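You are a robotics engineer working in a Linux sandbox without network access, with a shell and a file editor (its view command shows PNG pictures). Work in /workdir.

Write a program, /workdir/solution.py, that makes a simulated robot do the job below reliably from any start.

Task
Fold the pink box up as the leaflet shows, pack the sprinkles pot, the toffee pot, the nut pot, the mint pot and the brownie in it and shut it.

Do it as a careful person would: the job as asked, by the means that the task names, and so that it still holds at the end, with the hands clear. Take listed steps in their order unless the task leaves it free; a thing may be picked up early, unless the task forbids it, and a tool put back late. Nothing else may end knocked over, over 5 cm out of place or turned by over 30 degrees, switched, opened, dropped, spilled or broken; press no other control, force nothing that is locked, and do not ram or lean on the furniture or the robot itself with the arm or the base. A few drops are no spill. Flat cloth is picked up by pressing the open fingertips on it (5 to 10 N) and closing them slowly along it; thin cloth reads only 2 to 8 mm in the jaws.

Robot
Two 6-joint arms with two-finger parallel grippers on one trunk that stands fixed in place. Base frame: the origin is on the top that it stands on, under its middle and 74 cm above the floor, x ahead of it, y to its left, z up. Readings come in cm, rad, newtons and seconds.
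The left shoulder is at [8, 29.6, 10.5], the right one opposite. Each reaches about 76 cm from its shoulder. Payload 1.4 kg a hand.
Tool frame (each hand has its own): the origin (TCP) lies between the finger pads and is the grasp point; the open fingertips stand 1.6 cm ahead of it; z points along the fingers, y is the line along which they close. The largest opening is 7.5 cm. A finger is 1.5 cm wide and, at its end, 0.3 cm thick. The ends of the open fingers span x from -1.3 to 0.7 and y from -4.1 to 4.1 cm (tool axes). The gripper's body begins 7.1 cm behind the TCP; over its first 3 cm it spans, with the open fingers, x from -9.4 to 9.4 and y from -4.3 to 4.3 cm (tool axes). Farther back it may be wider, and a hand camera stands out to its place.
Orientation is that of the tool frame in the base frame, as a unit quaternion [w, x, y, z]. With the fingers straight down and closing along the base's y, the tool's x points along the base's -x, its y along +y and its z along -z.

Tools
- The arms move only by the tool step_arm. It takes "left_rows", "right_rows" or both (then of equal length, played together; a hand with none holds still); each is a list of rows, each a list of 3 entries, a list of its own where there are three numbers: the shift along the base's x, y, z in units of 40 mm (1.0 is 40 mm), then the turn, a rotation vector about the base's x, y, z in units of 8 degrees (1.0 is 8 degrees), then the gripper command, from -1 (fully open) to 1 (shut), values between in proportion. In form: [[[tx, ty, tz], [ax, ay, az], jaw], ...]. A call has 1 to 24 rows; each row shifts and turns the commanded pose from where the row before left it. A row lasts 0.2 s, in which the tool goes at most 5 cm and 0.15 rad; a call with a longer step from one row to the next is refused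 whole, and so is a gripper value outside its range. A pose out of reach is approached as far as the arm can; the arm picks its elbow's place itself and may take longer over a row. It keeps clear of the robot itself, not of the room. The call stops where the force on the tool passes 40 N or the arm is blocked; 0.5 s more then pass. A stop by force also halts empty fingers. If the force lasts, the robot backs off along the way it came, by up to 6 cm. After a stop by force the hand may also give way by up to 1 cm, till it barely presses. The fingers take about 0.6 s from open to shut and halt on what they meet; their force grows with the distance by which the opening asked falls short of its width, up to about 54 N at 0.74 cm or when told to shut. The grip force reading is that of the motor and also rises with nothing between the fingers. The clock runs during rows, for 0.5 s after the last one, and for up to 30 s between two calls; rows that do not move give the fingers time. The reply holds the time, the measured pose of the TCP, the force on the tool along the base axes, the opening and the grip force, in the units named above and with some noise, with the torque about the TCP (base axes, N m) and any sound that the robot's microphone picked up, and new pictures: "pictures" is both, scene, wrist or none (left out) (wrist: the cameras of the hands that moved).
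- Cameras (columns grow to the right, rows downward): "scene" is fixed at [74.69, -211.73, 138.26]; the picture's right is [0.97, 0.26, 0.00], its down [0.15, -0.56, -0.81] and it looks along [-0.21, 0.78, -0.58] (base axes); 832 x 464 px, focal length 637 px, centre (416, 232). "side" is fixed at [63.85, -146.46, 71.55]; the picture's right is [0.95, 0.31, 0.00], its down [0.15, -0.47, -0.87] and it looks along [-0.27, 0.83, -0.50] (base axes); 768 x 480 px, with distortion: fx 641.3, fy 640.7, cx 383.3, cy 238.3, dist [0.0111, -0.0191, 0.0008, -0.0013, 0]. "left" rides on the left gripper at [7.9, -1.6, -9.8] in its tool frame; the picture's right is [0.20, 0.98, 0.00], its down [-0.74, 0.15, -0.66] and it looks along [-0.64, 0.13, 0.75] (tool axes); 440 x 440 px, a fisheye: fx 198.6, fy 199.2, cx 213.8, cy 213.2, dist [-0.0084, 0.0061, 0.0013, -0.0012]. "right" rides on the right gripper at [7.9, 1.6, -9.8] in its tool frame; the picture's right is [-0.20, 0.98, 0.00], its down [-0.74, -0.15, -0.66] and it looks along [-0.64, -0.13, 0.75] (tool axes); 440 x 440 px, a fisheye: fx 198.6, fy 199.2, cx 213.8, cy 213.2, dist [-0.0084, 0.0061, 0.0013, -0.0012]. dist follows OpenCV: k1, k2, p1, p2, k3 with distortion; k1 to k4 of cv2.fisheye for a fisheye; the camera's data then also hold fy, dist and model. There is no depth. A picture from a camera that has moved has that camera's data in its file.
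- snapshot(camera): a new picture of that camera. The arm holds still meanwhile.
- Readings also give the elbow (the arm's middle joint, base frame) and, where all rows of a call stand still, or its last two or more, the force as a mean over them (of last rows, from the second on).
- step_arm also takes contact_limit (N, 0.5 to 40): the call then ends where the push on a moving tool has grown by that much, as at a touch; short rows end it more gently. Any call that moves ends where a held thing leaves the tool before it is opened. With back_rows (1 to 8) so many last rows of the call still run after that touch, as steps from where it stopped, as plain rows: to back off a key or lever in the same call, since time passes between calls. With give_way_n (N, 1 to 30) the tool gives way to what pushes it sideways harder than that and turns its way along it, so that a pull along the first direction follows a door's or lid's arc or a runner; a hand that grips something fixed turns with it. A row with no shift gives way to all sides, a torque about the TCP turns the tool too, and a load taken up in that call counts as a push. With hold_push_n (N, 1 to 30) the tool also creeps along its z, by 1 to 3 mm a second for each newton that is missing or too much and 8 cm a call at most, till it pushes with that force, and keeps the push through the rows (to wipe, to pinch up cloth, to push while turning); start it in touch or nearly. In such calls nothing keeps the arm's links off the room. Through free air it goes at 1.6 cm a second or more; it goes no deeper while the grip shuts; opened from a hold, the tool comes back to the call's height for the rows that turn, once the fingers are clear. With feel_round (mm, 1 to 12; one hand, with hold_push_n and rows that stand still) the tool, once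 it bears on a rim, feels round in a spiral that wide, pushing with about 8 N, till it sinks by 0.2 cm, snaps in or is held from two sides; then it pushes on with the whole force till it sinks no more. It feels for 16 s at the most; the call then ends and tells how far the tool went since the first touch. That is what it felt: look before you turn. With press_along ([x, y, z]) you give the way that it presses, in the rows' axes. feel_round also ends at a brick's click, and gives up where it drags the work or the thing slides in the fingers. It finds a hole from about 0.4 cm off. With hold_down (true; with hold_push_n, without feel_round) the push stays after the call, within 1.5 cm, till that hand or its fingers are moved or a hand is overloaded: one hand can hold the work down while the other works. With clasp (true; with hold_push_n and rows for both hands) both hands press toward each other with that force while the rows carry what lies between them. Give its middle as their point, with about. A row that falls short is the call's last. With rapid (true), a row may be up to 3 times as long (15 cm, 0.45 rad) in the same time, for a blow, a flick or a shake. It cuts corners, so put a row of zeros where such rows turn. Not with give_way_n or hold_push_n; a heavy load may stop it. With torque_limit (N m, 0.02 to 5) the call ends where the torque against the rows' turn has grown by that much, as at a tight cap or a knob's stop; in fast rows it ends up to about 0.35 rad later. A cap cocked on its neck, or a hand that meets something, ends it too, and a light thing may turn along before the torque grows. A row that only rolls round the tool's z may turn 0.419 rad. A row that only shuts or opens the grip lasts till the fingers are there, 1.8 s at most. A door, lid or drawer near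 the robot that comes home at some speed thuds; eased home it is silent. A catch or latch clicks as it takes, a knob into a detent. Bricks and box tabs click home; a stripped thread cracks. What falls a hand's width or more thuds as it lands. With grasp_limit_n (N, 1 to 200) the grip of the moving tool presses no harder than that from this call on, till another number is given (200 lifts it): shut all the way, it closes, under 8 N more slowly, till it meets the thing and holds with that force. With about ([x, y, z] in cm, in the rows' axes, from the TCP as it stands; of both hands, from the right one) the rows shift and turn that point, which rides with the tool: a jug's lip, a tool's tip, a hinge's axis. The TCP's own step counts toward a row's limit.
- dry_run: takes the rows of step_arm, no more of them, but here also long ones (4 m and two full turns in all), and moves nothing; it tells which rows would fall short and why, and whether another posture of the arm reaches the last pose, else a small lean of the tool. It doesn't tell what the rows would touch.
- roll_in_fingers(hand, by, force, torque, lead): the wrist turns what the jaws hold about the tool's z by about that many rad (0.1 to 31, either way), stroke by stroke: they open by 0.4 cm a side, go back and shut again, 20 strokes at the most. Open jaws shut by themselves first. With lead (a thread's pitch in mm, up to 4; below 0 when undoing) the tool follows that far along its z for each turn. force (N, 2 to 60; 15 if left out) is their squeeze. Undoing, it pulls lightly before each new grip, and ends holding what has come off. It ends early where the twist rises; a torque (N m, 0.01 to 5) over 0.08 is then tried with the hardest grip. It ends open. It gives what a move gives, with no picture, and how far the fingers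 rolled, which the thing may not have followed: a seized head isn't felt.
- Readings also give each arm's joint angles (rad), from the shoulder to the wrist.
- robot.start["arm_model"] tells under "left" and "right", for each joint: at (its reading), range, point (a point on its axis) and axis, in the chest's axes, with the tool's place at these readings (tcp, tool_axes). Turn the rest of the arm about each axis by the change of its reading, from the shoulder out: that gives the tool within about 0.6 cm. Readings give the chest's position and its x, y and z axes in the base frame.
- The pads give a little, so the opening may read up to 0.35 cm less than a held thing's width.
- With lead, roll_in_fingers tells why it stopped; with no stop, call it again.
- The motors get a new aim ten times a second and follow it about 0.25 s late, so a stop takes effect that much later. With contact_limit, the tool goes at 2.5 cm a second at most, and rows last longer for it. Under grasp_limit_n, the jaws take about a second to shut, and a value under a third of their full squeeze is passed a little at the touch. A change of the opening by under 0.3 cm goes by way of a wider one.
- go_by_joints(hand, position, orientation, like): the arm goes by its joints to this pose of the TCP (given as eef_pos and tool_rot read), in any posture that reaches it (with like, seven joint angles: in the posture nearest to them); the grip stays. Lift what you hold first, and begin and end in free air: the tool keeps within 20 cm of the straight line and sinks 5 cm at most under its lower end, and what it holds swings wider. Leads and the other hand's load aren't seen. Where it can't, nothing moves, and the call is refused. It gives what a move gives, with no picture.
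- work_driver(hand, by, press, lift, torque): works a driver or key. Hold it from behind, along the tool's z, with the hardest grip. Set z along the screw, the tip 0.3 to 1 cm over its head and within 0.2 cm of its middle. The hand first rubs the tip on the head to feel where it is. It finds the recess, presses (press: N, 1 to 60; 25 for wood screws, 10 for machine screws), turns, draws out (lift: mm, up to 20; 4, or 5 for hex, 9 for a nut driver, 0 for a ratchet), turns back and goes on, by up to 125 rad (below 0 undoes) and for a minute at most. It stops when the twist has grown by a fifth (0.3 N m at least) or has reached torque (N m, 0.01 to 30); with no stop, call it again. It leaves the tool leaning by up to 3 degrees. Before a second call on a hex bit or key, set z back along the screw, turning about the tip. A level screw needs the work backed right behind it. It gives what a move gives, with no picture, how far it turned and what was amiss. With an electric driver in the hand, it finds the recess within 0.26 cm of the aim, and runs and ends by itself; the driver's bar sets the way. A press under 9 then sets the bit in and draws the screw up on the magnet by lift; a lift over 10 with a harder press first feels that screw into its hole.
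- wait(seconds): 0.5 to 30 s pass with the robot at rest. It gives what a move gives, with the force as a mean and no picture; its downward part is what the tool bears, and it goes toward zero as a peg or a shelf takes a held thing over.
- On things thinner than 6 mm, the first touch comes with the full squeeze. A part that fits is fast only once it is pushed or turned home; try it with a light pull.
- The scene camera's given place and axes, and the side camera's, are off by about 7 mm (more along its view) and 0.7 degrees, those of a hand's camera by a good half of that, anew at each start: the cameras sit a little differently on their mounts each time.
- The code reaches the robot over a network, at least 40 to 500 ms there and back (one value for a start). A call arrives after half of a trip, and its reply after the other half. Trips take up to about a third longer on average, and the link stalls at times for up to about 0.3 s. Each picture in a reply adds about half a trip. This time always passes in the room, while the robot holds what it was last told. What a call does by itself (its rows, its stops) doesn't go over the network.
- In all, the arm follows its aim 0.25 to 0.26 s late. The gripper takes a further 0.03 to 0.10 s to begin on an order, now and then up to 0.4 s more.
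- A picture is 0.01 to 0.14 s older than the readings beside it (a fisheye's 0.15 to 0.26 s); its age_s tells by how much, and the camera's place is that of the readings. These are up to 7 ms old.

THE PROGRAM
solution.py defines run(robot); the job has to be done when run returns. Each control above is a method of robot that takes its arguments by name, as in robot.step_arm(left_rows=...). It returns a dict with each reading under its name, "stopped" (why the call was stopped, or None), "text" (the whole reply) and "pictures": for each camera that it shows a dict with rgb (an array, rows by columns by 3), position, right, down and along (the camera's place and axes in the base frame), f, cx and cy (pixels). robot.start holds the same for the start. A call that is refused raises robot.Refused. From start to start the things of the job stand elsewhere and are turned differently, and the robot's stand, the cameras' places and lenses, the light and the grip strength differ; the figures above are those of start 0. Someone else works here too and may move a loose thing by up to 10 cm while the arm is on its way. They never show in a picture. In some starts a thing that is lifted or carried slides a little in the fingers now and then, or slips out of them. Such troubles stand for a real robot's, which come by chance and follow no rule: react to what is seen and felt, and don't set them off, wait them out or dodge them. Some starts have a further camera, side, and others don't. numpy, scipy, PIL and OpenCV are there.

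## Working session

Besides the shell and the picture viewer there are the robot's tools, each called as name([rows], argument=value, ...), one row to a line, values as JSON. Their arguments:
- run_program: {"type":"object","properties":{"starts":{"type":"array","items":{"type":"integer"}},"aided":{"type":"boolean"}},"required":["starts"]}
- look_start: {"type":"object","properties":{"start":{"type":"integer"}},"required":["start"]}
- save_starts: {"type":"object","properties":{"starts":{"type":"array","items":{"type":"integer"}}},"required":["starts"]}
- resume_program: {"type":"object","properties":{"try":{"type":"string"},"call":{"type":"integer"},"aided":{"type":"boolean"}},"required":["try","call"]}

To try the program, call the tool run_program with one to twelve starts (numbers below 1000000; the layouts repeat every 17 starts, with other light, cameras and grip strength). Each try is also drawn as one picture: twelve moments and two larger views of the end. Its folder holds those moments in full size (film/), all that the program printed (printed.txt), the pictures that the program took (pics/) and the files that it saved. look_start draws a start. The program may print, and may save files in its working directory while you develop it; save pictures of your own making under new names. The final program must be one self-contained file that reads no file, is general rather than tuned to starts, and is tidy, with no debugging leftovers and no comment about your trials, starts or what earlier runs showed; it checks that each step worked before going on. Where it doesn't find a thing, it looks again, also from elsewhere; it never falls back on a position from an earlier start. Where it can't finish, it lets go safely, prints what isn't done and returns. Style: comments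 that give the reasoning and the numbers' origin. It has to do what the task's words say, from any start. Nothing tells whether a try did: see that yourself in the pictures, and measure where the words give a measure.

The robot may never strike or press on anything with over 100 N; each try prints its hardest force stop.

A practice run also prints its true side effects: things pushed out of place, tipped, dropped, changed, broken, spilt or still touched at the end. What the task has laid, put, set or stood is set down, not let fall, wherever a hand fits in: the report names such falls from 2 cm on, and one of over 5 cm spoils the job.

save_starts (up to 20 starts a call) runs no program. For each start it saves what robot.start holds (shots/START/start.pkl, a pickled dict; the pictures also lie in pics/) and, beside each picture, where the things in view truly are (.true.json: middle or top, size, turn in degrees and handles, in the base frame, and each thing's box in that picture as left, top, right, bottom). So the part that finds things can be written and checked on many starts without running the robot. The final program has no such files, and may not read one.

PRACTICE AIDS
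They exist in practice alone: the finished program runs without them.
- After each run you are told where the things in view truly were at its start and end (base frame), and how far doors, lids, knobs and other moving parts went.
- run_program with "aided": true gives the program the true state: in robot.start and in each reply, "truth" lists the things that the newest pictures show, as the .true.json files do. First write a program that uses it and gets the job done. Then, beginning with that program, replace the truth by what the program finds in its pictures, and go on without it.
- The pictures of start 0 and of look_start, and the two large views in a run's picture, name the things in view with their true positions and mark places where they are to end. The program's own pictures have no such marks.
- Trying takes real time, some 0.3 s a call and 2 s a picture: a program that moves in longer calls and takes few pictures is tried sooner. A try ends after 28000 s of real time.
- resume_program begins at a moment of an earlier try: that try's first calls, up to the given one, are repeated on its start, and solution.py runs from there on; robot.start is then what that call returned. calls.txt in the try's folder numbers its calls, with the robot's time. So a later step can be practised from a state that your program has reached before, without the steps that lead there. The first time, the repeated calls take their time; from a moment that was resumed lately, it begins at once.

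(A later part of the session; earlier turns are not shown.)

```bash
cd /workdir; ls; wc -l src/*.py; cat src/50_job.py
```

```text
b.sh
c.sh
dev
log.pkl
m.png
m10.txt
m13.txt
p.sh
pics
q.sh
r.sh
runs
s.sh
shots
solution.py
src
src_0500
src_0640
src_0810
start0
survey.pkl
t.sh
tmp.png
  152 src/00_head.py
  329 src/10_vision.py
  330 src/20_hand.py
   49 src/25_find.py
   18 src/26_start.py
  104 src/27_things.py
  392 src/30_fold.py
  149 src/35_pick.py
  142 src/40_lid.py
  139 src/50_job.py
 1804 total

# ---------------------------------------------------------------- the job
def get_clear(h):
    """Let go, and lift both hands off whatever they touch."""
    for hand in (h.other, h):
        hand.read(hand.reply)
        if lowest(*hand.pose()) < 9:
            hand.go(*hand.pose(), min(7.5, hand.opening + 1.3), rest=1, grasp_limit_n=200, may_stop=True)
            # Along the fingers, unless the other arm is in the way.
            if hand.withdraw(3, 7, may_stop=True): hand.withdraw(0, 7, may_stop=True)
    if radius(h.other.pose()[0]) > 32: h.other.draw_in()


def attempt(h, step, *more, **options):
    """Whether a step ran to its end. If not, the hands are clear again."""
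    try:
        step(h, *more, **options)
        return True
    except Stopped as why:
        print(f'FAILED {step.__name__} was stopped: {why}'); PEEK(h); get_clear(h)
        return False


def work(h, name, steps, good, least, y, z=11.0, moved=(1.0, 2.0), **unsure):
    """Do one step (function and arguments) after the other and look, till this crease rests at a good angle. Less than the least will not do."""
    for step in steps:
        if h.angles[name] > good: return
        attempt(h, *step); look(h, y, z, moved, **unsure)
    if h.angles[name] < least: raise GiveUp(f'the crease {name} rests at only {h.angles[name]:.0f} degrees')


def bring(h, goal, via=None, y=-2, **options):
    """Slide the box to this place."""
    for _ in range(4):
        if stands(h, goal): return
        attempt(h, carry, between(h.box(), via, 3) + between(via, goal) if via else between(h.box(), goal), **options); via = None
        look(h, y, 11.5, (1.5, 3), **{wall: (h.angles[wall],) for wall in ('sideL', 'sideR') if h.angles['inner'] < 45})
    if not stands(h, goal, 4): raise GiveUp('the box cannot be moved')


def side_walls(h):
    look(h, -4, 9); to = walls_place(h)
    # The ear that lies about 36 cm from the shoulder is the easier to reach; it is the handle that takes the blank to its place.
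    def trouble(ear): return abs(radius(ear) - 36) + 2 * max(0, 13 - h.off_leaflet(ear))
    first = min((-1, 1), key=lambda side: trouble(h.at(side * 11, -12, 0)))
    for side in (first, -first):
        wall, ear = 'side' + 'LR'[side > 0], 'earF' + 'LR'[side > 0]
        for _ in range(8):
            if h.angles[wall] > 15: break
            if h.angles[ear] > 15:
                attempt(h, lift_side, side, h.box() if stands(h, to) else to)
                look(h, -4, 9, **{wall: (26, 10, 0), ear: (h.angles[ear],)})
            else:
                attempt(h, pinch_ear, side); unsure = {ear: (20, 5, 35)}
                if not locate(h, [glance(h, side * 6, -9, 9, over=6)], (1, 2), **unsure): look(h, -4, 9, **unsure)
        if h.angles[wall] < 15: raise GiveUp('a side wall cannot be lifted')
    for side, n in ((-1, 'L'), (1, 'R')):
        work(h, 'side' + n, [(fold_side, side)] * 3, 64, 58, -2, **{'side' + n: (80, 50, 25), 'earF' + n: (-2, 15), 'earB' + n: (-2,)})


def ears(h):
    names = {'ear' + 'FB'[end > 0] + 'LR'[side > 0]: (side, end) for end in (1, -1) for side in (-1, 1)}
    def fold_ears(h):
        hold_down(h.other, h, 2, 28)
        for ear, (side, end) in names.items():
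            for _ in range(2):
                if h.angles[ear] > 78: break
                fold_ear(h, side, end, 178); wall = 'side' + ear[-1]
                look(h, end * 2 - 4, **{ear: (95, 60, 30, 0), wall: (h.angles[wall],)})
        let_go(h.other)
    for _ in range(3):
        bring(h, EARS)
        if not attempt(h, fold_ears): look(h, -4, moved=(1.5, 3), **{ear: (h.angles[ear], 95, 50) for ear in names})
        if min(h.angles[ear] for ear in names) > 72: return
    raise GiveUp('an ear does not stay folded in')


def tilt_front(h):
    to = place(52, -2, 37)
    carry(h, between(h.box(), to, 3), [tipped(to, -9.15, a) for a in (10, 20, 30, 46)], [tipped(to, -9.15, a) for a in (30, 15, 0)], spots=(-5.5,), depth=3.5)


def roll(h):
    g = h.other; call_helper(g, h, 6, 8); hold = SideHold(g)
    h.study([glance(h, -2, -13, 13, 60, over=11)], (0.5, 1), sideR=(70,))
    square_side(h, -1)
    roll_front(h, hold)
    h.expect(1.5, front=90, top=85, inner=95, sideL=89, sideR=89, earFL=90, earFR=90)
    if not seat_tabs(h): raise Stopped('the tabs do not click home')
    g.withdraw(4, 5, 4); g.draw_in(15)
    h.expect(0.3, front=89.5, top=89, inner=91, sideL=89.5, sideR=89.5, earFL=90, earFR=90)


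def front_wall(h):
    work(h, 'front', [(tilt_front,)] * 3, 9, 6, -4, 11, (1.5, 4), sideL=(72,), sideR=(72,), front=(15, 0))
    bring(h, FRONT, y=-6); SAVE('roll', h, h.other)
    if not attempt(h, roll): raise GiveUp('the front wall cannot be rolled over')
    look(h, -2, moved=(1.5, 3))


def tilt_lid(h):
    via, far = place(68, -8, 45), far_place(h); way = between(h.box(), far) if stands(h, far, 6) else between(h.box(), via) + between(via, far)
    carry(h, way, *tilt_back(far, 67), spots=(-3, -1, -5), depth=3.3)


def lid_edges(h):
    bring(h, EARS)
    work(h, 'back', [(tilt_lid,)] * 3, 12, 9, 20, 15, (1.5, 3), back=(18, 30, 0), lid=(0,)); SAVE('far', h, h.other)
    # The flap is finished first, since the hand that flattens it would meet an upright wing.
    for names in (['flap'], ['wingL', 'wingR']):
        for name in names:
            if not stands(h, far_place(h), 4): bring(h, far_place(h), y=18)
            work(h, name, [(fold_edge, name)] * 3, 45, 40, 24, 14, **{name: (64, 30, 0)}, back=(15,), lid=(0,))
        for name in names:
            spots = ((0, 0), (3, 0), (-3, 0)) if name == 'flap' else ((0, 23), (0, 26))
            # Only a flap that rests short of square holds the lid by its friction, so it is pressed down by degrees.
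            gaps, good = ((2.4, 2.15, 1.9), 83.5) if name == 'flap' else ((1.9,) * 3, 85)
            work(h, name, [(flatten, name, spots, gap) for gap in gaps], good, 78, 24, 14, **{name: (88, 70)}, back=(15,))


def shut_lid(h):
    SAVE('close', h, h.other, things=[])
    g = h.other; call_helper(g, h, 3, 12); start = g.angles['back'] + g.angles['lid']
    for _ in range(3):
        attempt(h, shut, start)
        if is_shut(h): return
    raise GiveUp('the lid does not stay shut')


def whole_job(h):
    things = park(h); SAVE('parked', h, h.other, things=things)
    side_walls(h); SAVE('sides', h, h.other)
    ears(h); SAVE('ears', h, h.other)
    front_wall(h); SAVE('tray', h, h.other)
    lid_edges(h); SAVE('edges', h, h.other)
    bring(h, CLOSE, place(74, -3, 42), 2, spots=(0.6,)); SAVE('there', h, h.other)
    pack(h, things)
    shut_lid(h)
    print('DONE')
```

```bash
cd /workdir; cat src/40_lid.py
```

```text
# ---------------------------------------------------------------- the lid
def far_place(h):
    """Where the lid is worked: far out, with the lid toward the shoulder."""
    return place(78, -11 - 0.9 * crowding(h), 48)


def tilt_back(box, degrees):
    """Steps that stand the tray up on its back wall by so much, and put it down again."""
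    # With the crease off the table only the lid's end bears on it, and the pads can hold the small torque.
    up = [tipped(box, 9.15, -a) for a in np.linspace(0, degrees, 10)]
    up = [(c + min(1.2, 0.4 * k) * Z, B) for k, (c, B) in enumerate(up)]
    return [up[1:], up[-2::-1]]


def fold_edge(h, name):
    """Clamp a wing or the flap while the lid stands off the table, take the lid down and fold it over."""
    at, axis = axis_of(name); out = np.cross(Z, axis); flat = dict(back=0, lid=0)
    first, tops = (max(40, h.angles['back'] + h.angles['lid'] + 20), (124,)) if name == 'flap' else (32, (140, 130, 120))
    def pose(grip, a): return h.on('lid', *astride(name, *grip, a, a, CARD), **flat)
    def path(top, *grip):
        crease = at + grip[0] * axis
        lift = h.on('lid', crease, np.eye(3))[0] - h.at(crease)
        q, Q = pose(grip, first); normal = h.dir(rot(axis, first) @ Z)
        edge = h.on(name, crease + WIDTH[name[:4]] * out - CARD / 2 * Z, Q)[0]
        start = q + lift; start = start + normal * ((edge - start) @ normal - 0.6 + gap / 2) + 0.3 * Q[:, 2]
        return [(start - 4 * Q[:, 2], Q), (start, Q), (q + lift, Q)] + [pose(grip, a) for a in np.linspace(first + 25, top, 8)]
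    gap = 4.5; spots = (0, 3, -3) if name == 'flap' else (24 * axis[1], 22 * axis[1], 26 * axis[1])
    grips = [(top, along, pitch, cam) for top in tops for along in spots for pitch in (0, 15, -15, 25, -25, 33, -33, 40, -40) for cam in (1, -1)]
    others = h.card([n for n in ('flap', 'wingL', 'wingR') if n != name], **flat)
    grip = grips[best(h, [path(*g) for g in grips], others)]; top = grip[0]; print('plan', grip)
    before, start, shut, *way = path(*grip)
    h.travel(*before, gap, over=9, grasp_limit_n=200); h.settle(before[0] + before[1][:, 2], before[1], within=0.2)
    h.go(*start, speed=1.5, trimmed=True)
    h.move([((start[0] + shut[0]) / 2, start[1], 2.2), (*shut, 0)], speed=0.5, rest=2, grasp_limit_n=40, trimmed=True)
    h.move([(*w, 0) for w in way], turn=6, trimmed=True); PEEK(h)
    h.move([(*w, 0) for w in way[-2:0:-1]], turn=6, trimmed=True)
    h.go(None, None, 3, grasp_limit_n=200, trimmed=True); h.withdraw(6, 4)


# ---------------------------------------------------------------- packing
# The brownie stands in the middle, corners toward the walls, and the pots round it, 1 cm from it and from the wings' and the flap's way.
# The seat with the least room for a slanted hand comes first.
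SEATS = {'brownie': ((0, 0.2),), 'pot': ((-4.1, 4.3), (4.1, 4.3), (-4.1, -3.9), (4.1, -3.9))}


def in_box(h, thing):
    c, B = h.box(); return (B.T @ (thing.p - c))[:2]


def seated(h, thing, seats):
    """Whether a thing stands on one of these seats and out of the lid's way: the flap swings in to y = -7.3 and the wings to x = 7.8."""
    x, y = in_box(h, thing)
    return abs(x) < 5.5 and y > -5.0 and any(math.dist((x, y), seat) < 2.3 for seat in SEATS[thing.kind] if seat in seats)


def take_stock(h):
    """Where the five things are: in the box, or else on the table."""
    views = look(h, 0, 12); things = spot(h, views, h.at(0, 0, 0), 9, KIT); print('   stock', [(t.kind, in_box(h, t), round(t.score, 2)) for t in things])
    return things if len(things) == 5 else survey(h, views)[0]


def put_in(h, thing, things, seat, failures):
    """What stands far out can be held only at a slant. If the hand does not fit into the box like that, it sets the thing down nearer first."""
    def goals():
        places = [(h.at(*seat, 0), bearing(h.dir(1, 1, 0)) if thing.kind == 'brownie' else None, 0)]
        nearer = [p for p in (table(69, -11), table(67, -2)) if min(np.linalg.norm(p - o.p) for o in things) > 8]
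        return places + [(p, None, 0.85) for p in nearer[:1] if radius(thing.p) > 47]
    move_thing(h, thing, things, goals, failures, 9.5)
    if not floor_at(h, thing.p): move_thing(h, thing, things, goals, failures, 9.5)


def pack(h, things):
    """Set the things on their seats, till a look into the box shows all of them there."""
    def free_seat():
        # The seat with the most room round it; of free ones, the first.
        pots = [in_box(h, o) for o in things if o is not thing and o.kind == 'pot']
        return max(SEATS[thing.kind], key=lambda seat: min([6.5] + [math.dist(seat, p) for p in pots]))
    # The seats on which the hand has set something down: what has only fallen into the box is taken up again.
    served = set()
    for failures in range(6):
        # What lies in the box comes first, as it may be in the way; then the brownie, then the nearest pot.
        for thing in sorted((t for t in things if not seated(h, t, served)), key=lambda t: (not floor_at(h, t.p), t.kind == 'pot', radius(t.p))):
            seat = free_seat(); served.discard(seat)
            if not attempt(h, put_in, thing, things, seat, failures): break
            served.add(seat)
        things = take_stock(h)
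        if all(seated(h, t, served) for t in things): return
    raise GiveUp('the things cannot all be packed')


# ---------------------------------------------------------------- shutting the lid
CLOSE = place(47.3, -3.5, 33)


def behind_lid(g, up, off=0.0):
    """The shut fingers against the outside of the lid, which stands at this angle to the table. At first its end rests on their back."""
    lid = max(min(10, (up - 18) / 3), up - 90)
    reach, pitch = np.interp(up, (12, 30, 90, 120, 170), (14.8, 14.2, 10, 9, 9.5)), np.interp(up, (30, 55, 130, 170), (33, 22, 22, 38))
    point, A = g.on('lid', (np.interp(up, (30, 90), (-5.5, -3)), 14.28 + reach, -off), np.eye(3), back=up - lid, lid=lid)
    ahead = rot(Z, np.interp(up, (50, 120), (-20, -8))) @ outward(point)
    R = frame(rot(np.cross(Z, ahead), pitch) @ ahead, -Z) @ rot(Z, 90)
    rim = (FINGERS - TIP * Z) @ R.T @ A
    return point - rim[rim[:, 1] + reach < 17.3, 2].max() * A[:, 2] - TIP * R[:, 2], R, 0


def astride_front(h, depth, gap, lean):
    """The jaws astride the front wall, the inner finger's tip so far below its top; with a gap to spare, they stand evenly round it."""
    t = math.radians(lean); spare = max(0, gap * math.cos(t) - 0.97 - depth * math.tan(t))
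    return across(h, -8.33 + depth * math.tan(t) + spare / 2, 5.45 - depth, gap, lean, pitch=24)


def shut(h, start):
    """The other hand pushes the lid over from this angle, while this one holds the box and then makes a ramp that leads the flap in."""
    g = h.other; g.expect(back=h.angles['back'], lid=h.angles['lid'])
    p, R, _ = behind_lid(g, start, 0.5); g.travel(p - 4 * R[:, 2], R, 0, grasp_limit_n=200)
    h.study([glance(h, -2, -11, 11, 60)], (0.5, 1))
    q, Q, gap = astride_front(h, 2.2, 3.2, 0); h.travel(q + 5 * Z, Q, gap, grasp_limit_n=200)
    if not h.descend(q, Q, (3.2, 1.5, 0)): raise Stopped('the jaws do not get astride the front wall')
    h.go(None, None, 0, rest=2, grasp_limit_n=35, trimmed=True); PEEK(h)
    q, Q = h.pose(); c, B = h.box(); h.put((c + B[:, 1] * ((q - c) @ B[:, 1] + 8.81), B))
    g.read(h.reply); g.settle(p - 3 * R[:, 2], R, within=0.2); g.go(p, R, speed=1.2, trimmed=True)
    g.move([behind_lid(g, up) for up in (*np.linspace(start, 40, 5), *range(50, 111, 10), 118)], speed=1.2, turn=4, trimmed=True); PEEK(h)
    h.read(g.reply); h.go(None, None, 1.5, grasp_limit_n=200, trimmed=True)
    h.track([astride_front(h, *w) for w in ((1.0, 1.5, 0), (0.7, 1.5, 12), (0.5, 1.5, 22), (0.5, 1.5, 26))], speed=0.6, turn=4); PEEK(h)
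    g.read(h.reply); g.press([behind_lid(g, up) for up in (130, 140)], speed=1.2, turn=4)
    g.track([behind_lid(g, up) for up in (150, 155, 160, 165, 170, 173)], most=15, speed=0.6); PEEK(h)
    h.read(g.reply); h.withdraw(5, 2)
    g.track([behind_lid(g, up) for up in (177, 180, 183, 186)], speed=0.6); PEEK(h)
    p, R = g.pose(); g.go(p + 1.5 * Z, R, speed=0.3); g.go(p + 5 * Z, R, speed=1)
    g.draw_in()


def is_shut(h):
    """An open lid stands too steep to be seen from above, but it leaves the things in sight."""
    view = glance(h, -2, -11, 11, 60)
    if len(spot(h, [view], h.at(0, 0, 0), 9, KIT)) > 1:
        h.expect(5, back=42, lid=45)
        return False
    look(h, 0, 13, (1.5, 3), lid=(90, 75), back=(88,))
    return h.angles['back'] + h.angles['lid'] > 175
```

```bash
cd /workdir; cat src/35_pick.py
```

```text
# ---------------------------------------------------------------- moving the things
KIT = {'pot': 4, 'brownie': 1}
# Radius, bearing, height and tilt of the views that cover the table.
SURVEY = ((42, -40, 14, 28), (44, -20, 14, 30), (36, -2, 14, 26), (27, 30, 14, 20), (31, 70, 14, 24))
SQUEEZE = {'pot': 12, 'brownie': 8}


def aside(p):
    """Whether this place is in one of the two patches, left and right of the leaflet, that the box never sweeps."""
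    s, n = p @ table(1, 0), p @ table(0, 1)
    return s < 17 and n > 17.5 or s > 65.5 and n > 11 or s > 77.5 and n > 5.5


def survey(h, views=()):
    """All five things, and the views that show them. If one is missing, the hand looks from other places too."""
    views = list(views)
    for aside_by, higher in ((0, 0), (-11, 3), (9, 6)):
        views += [overhead(h, r, b + aside_by, z + higher, tilt) for r, b, z, tilt in SURVEY]
        if h.leaflet[2] > 25: find_leaflet(h, views)
        things = spot(h, views, (35, -30), 56, KIT); print('   survey', things)
        if len(things) == 5: return things, views
    raise GiveUp('not all five things are to be seen')


def jaws(camera, pitch):
    """Fingers down and the camera toward this bearing; then the tips swung away from it."""
    return rot(np.cross(Z, heading(camera)), pitch) @ frame(-Z, heading(camera))


def holding(h, thing, R):
    """The TCP's place when the pads, 1.1 cm from their tips, lie just under the thing's top."""
    return thing.p + Z * (floor_at(h, thing.p) + HEIGHT[thing.kind] - 0.65) - 0.5 * R[:, 2]


def off_thing(P, thing):
    """How far points are from a thing, beside it or over it."""
    d = (P - thing.p) @ rot(Z, thing.turn)
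    beside = np.hypot(d[:, 0], d[:, 1]) if thing.kind == 'pot' else np.abs(d[:, :2]).max(1)
    return np.maximum(beside - SIZE[thing.kind] / 2, d[:, 2] - HEIGHT[thing.kind] - CARD)


# The hand from below, every 1.5 cm or so: the fingers' roots, the body with its rail, the camera and its stalk.
UNDERSIDE = np.array([(x, y, -7.1) for x in np.linspace(-9.4, 2, 8) for y in np.linspace(-4.3, 4.3, 7)]
                     + [(x, y, -9) for x in np.linspace(3, 10, 6) for y in (-1, 0.5, 2, 4)]
                     + [(x, y, z) for z in (-4.5, -6) for x in (0.65 * z - 1.7, 0.3 * z, 1.3) for y in (-5, -3, 3, 5)])


def best_jaws(h, thing, pitch, gap, obstacles, liked=0):
    """The way to stand the jaws round a thing that leaves the most room (1: enough), and that room."""
    home = bearing(SHOULDER - thing.p)
    rolls = range(-100, 101, 10) if thing.kind == 'pot' else wrap(thing.turn - home, 90) + np.array([-90, 0, 90])
    points = np.vstack([FINGERS + np.sign(FINGERS * Y) * gap / 2, UNDERSIDE])
    def room(roll):
        R = jaws(home + roll, pitch); p = holding(h, thing, R); P = p + points @ R.T
        free = min([h.off_leaflet(P).min() / 2, (p + BODY @ R.T)[:, 2].min()] + [off(P).min() for off in obstacles]
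                   + [min(h.off_other(q, Q) / 3, h.off_leaflet(q + SKIN @ Q.T).min() / 1.2) for q, Q in ((p, R), hover(p, R, 8))])
        # With the elbow nearly straight, the wrist's friction swings the tips by a centimetre.
        stretched = max(0, FOREARM_BEND + 0.65 - joints(p + 2 * Z, R)[0][2])
        # The last centimetre of room is worth less than the first.
        free = np.interp(free, (-9, 0, 0.7, 1.6), (-9, 0, 0.75, 1))
        return min(free, margin(p, R) / 0.1, margin(p + 3 * Z, R) / 0.1) - stretched - (0.003 if liked else 0.0007) * abs(roll - liked) - 0.003 * abs(pitch - 15), R
    return max(map(room, rolls), key=lambda r: r[0])


def refind(h, thing, things):
    """Look at a thing from close by; someone may have moved it. Returns whether it is in the picture."""
    view = h.view(); found = spot(h, [view], thing.p, 13, KIT); print('   refind', thing, found); seen, strays = [], []
    for new in found:
        known = min(things, key=new.apart)
        if new.apart(known) > 3.2:
            if new.score > 0.85: strays.append(new)
        elif known not in seen:
            # What stands where a known thing stood is that thing, even if a glint makes it look like the other kind.
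            if new.kind != known.kind: new = (spot(h, [view], new.p, 1.5, {known.kind: 1}, 0.5) + [known])[0]
            known.p, known.turn = new.p, new.turn; seen.append(known)
    if thing in seen: return True
    for new in sorted(strays, key=lambda new: (new.kind != thing.kind, new.apart(thing)))[:1]:
        for new in spot(h, [view], new.p, 1.5, {thing.kind: 1}):
            thing.p, thing.turn = new.p, new.turn
            return True
    return False


def floor_at(h, p):
    c, B = h.box(); return CARD if np.abs(B.T @ (p - c)).max() < 9 else 0.0


def move_thing(h, thing, things, goals, failures, over=5.5):
    """Pick a thing up and set it down; after a failure, with the jaws turned otherwise.
    goals() lists the places for it, each with its turn (None: any) and what it counts less than the first."""
    obstacles = [lambda P, o=o: off_thing(P, o) for o in things if o is not thing] + [h.off_card()]
    # The robot keeps the hand about 6 cm from the axis of its mast.
    obstacles.append(lambda P: np.hypot(P[:, 0], P[:, 1]) - 6)
    def plan(pitches):
        ways, places = [], goals()
        for pitch in pitches:
            a, R = best_jaws(h, thing, pitch, wide, obstacles, (0, 0, 60, -60)[failures % 4])
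            for goal, turn, less in places:
                b, Q = best_jaws(h, Thing('pot' if turn is None else thing.kind, goal, turn or 0.0), pitch, loose, obstacles)
                ways.append((min(a, b) + a + b - less, R, Q, goal, pitch, a, b, less))
        w = max(ways, key=lambda w: w[0]); print('   room', np.round(w[4:], 2))
        return w[1:5]
    loose = SIZE[thing.kind] + 0.8
    for _ in range(4):
        wide, was = SIZE[thing.kind] + (1.7 if floor_at(h, thing.p) else 2.2), thing.p
        R, _, _, pitch = plan(range(0, 55, 5)); h.travel(*hover(holding(h, thing, R), R, 7.5), 7.5, over=over, grasp_limit_n=200)
        if not refind(h, thing, things): raise Stopped(f'a {thing.kind} is not where it was')
        if np.linalg.norm(thing.p - was) < 1.5: break
    R, Q, goal, _ = plan((pitch - 5, pitch, pitch + 5)); p = holding(h, thing, R)
    # Stretched out, the arm stops up to 0.6 cm short of what its camera has shown.
    p = p + outward(p) * np.interp(radius(p), (40, 55), (0, 0.6))
    h.go(*hover(p, R, 6.5 if floor_at(h, thing.p) else 4.4), wide)
    if not h.descend(p, R, (2.8, 1.8, 0.9, 0), wide): raise Stopped(f'the jaws do not get down round a {thing.kind}')
    h.grip(SQUEEZE[thing.kind])
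    if abs(h.opening - SIZE[thing.kind]) > 0.9: raise Stopped(f'the jaws have missed a {thing.kind}')
    high = (h.pose()[0] - p)[2]
    # Where something has got under it, it goes back to where it stood.
    for place, Q in ((goal, Q), (thing.p, R)):
        thing.p, thing.turn, R = place, thing.turn + bearing(Q[:, 0]) - bearing(R[:, 0]), Q; p = holding(h, thing, Q) + high * Z
        h.travel(*hover(p, Q, over), over=over, clear=5)
        # The last correction comes while it is still over the others.
        if h.descend(p, Q, [z for z in (7.3, 4.9, 3.2, 1.9, 0.9, 0) if z < over - 1]): break
    held = abs(h.opening - SIZE[thing.kind]) < 0.9
    h.go(None, None, loose, rest=1, grasp_limit_n=200, trimmed=True)
    h.move([(*hover(p, Q, over - 2), None), (*hover(p, Q, 8), 7.5)], speed=2, trimmed=True)
    if thing.p is not goal or not held or not refind(h, thing, things): raise Stopped(f'a {thing.kind} has not got to its place')


def park(h):
    """Clear the table where the box is going to be worked."""
    things, views = survey(h)
    spots = [table(s, n) for s in np.arange(2, 86, 1.2) for n in np.arange(6, 26, 1.2)]
    spots = [p for p in spots if radius(p) < 62 and all(aside(p + table(*d)) for d in ((0.8, -0.8), (-0.8, -0.8))) and h.off_leaflet(p) > 5.5]
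    spots = [p for p in spots if min(h.off_other(*hover(p, upright(p, 15), z)) for z in (1, 8)) > 3 and bare(h, views, p, things)]; print('   spots', len(spots))
    def nearest_spot():
        # The open jaws need 1.8 cm between two things, and more at the brownie's corners.
        def crowded(p): return max([0] + [(6.4 if o.kind == thing.kind else 7.4) - np.linalg.norm(p - o.p) for o in things if o is not thing])
        if not spots or min(map(crowded, spots)) > 1: raise GiveUp('there is no room to set the things aside')
        # The fingers that fold the right front ear pass low over the corner of the patch.
        def cost(p): return radius(p) + 0.4 * np.linalg.norm(p - thing.p) + 40 * crowded(p) + 20 * (np.linalg.norm(p - table(67, 12)) < 6)
        return [(min(spots, key=cost), None, 0)]
    failures, done = 0, []
    while failures < 6:
        todo = sorted((t for t in things if not aside(t.p) and t not in done), key=lambda t: radius(t.p))
        if not todo: return things
        thing = todo[0]; done.append(thing)
        if not attempt(h, move_thing, thing, things, nearest_spot, failures): things, failures = survey(h)[0], failures + 1
    raise GiveUp('the things cannot be set aside')
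```

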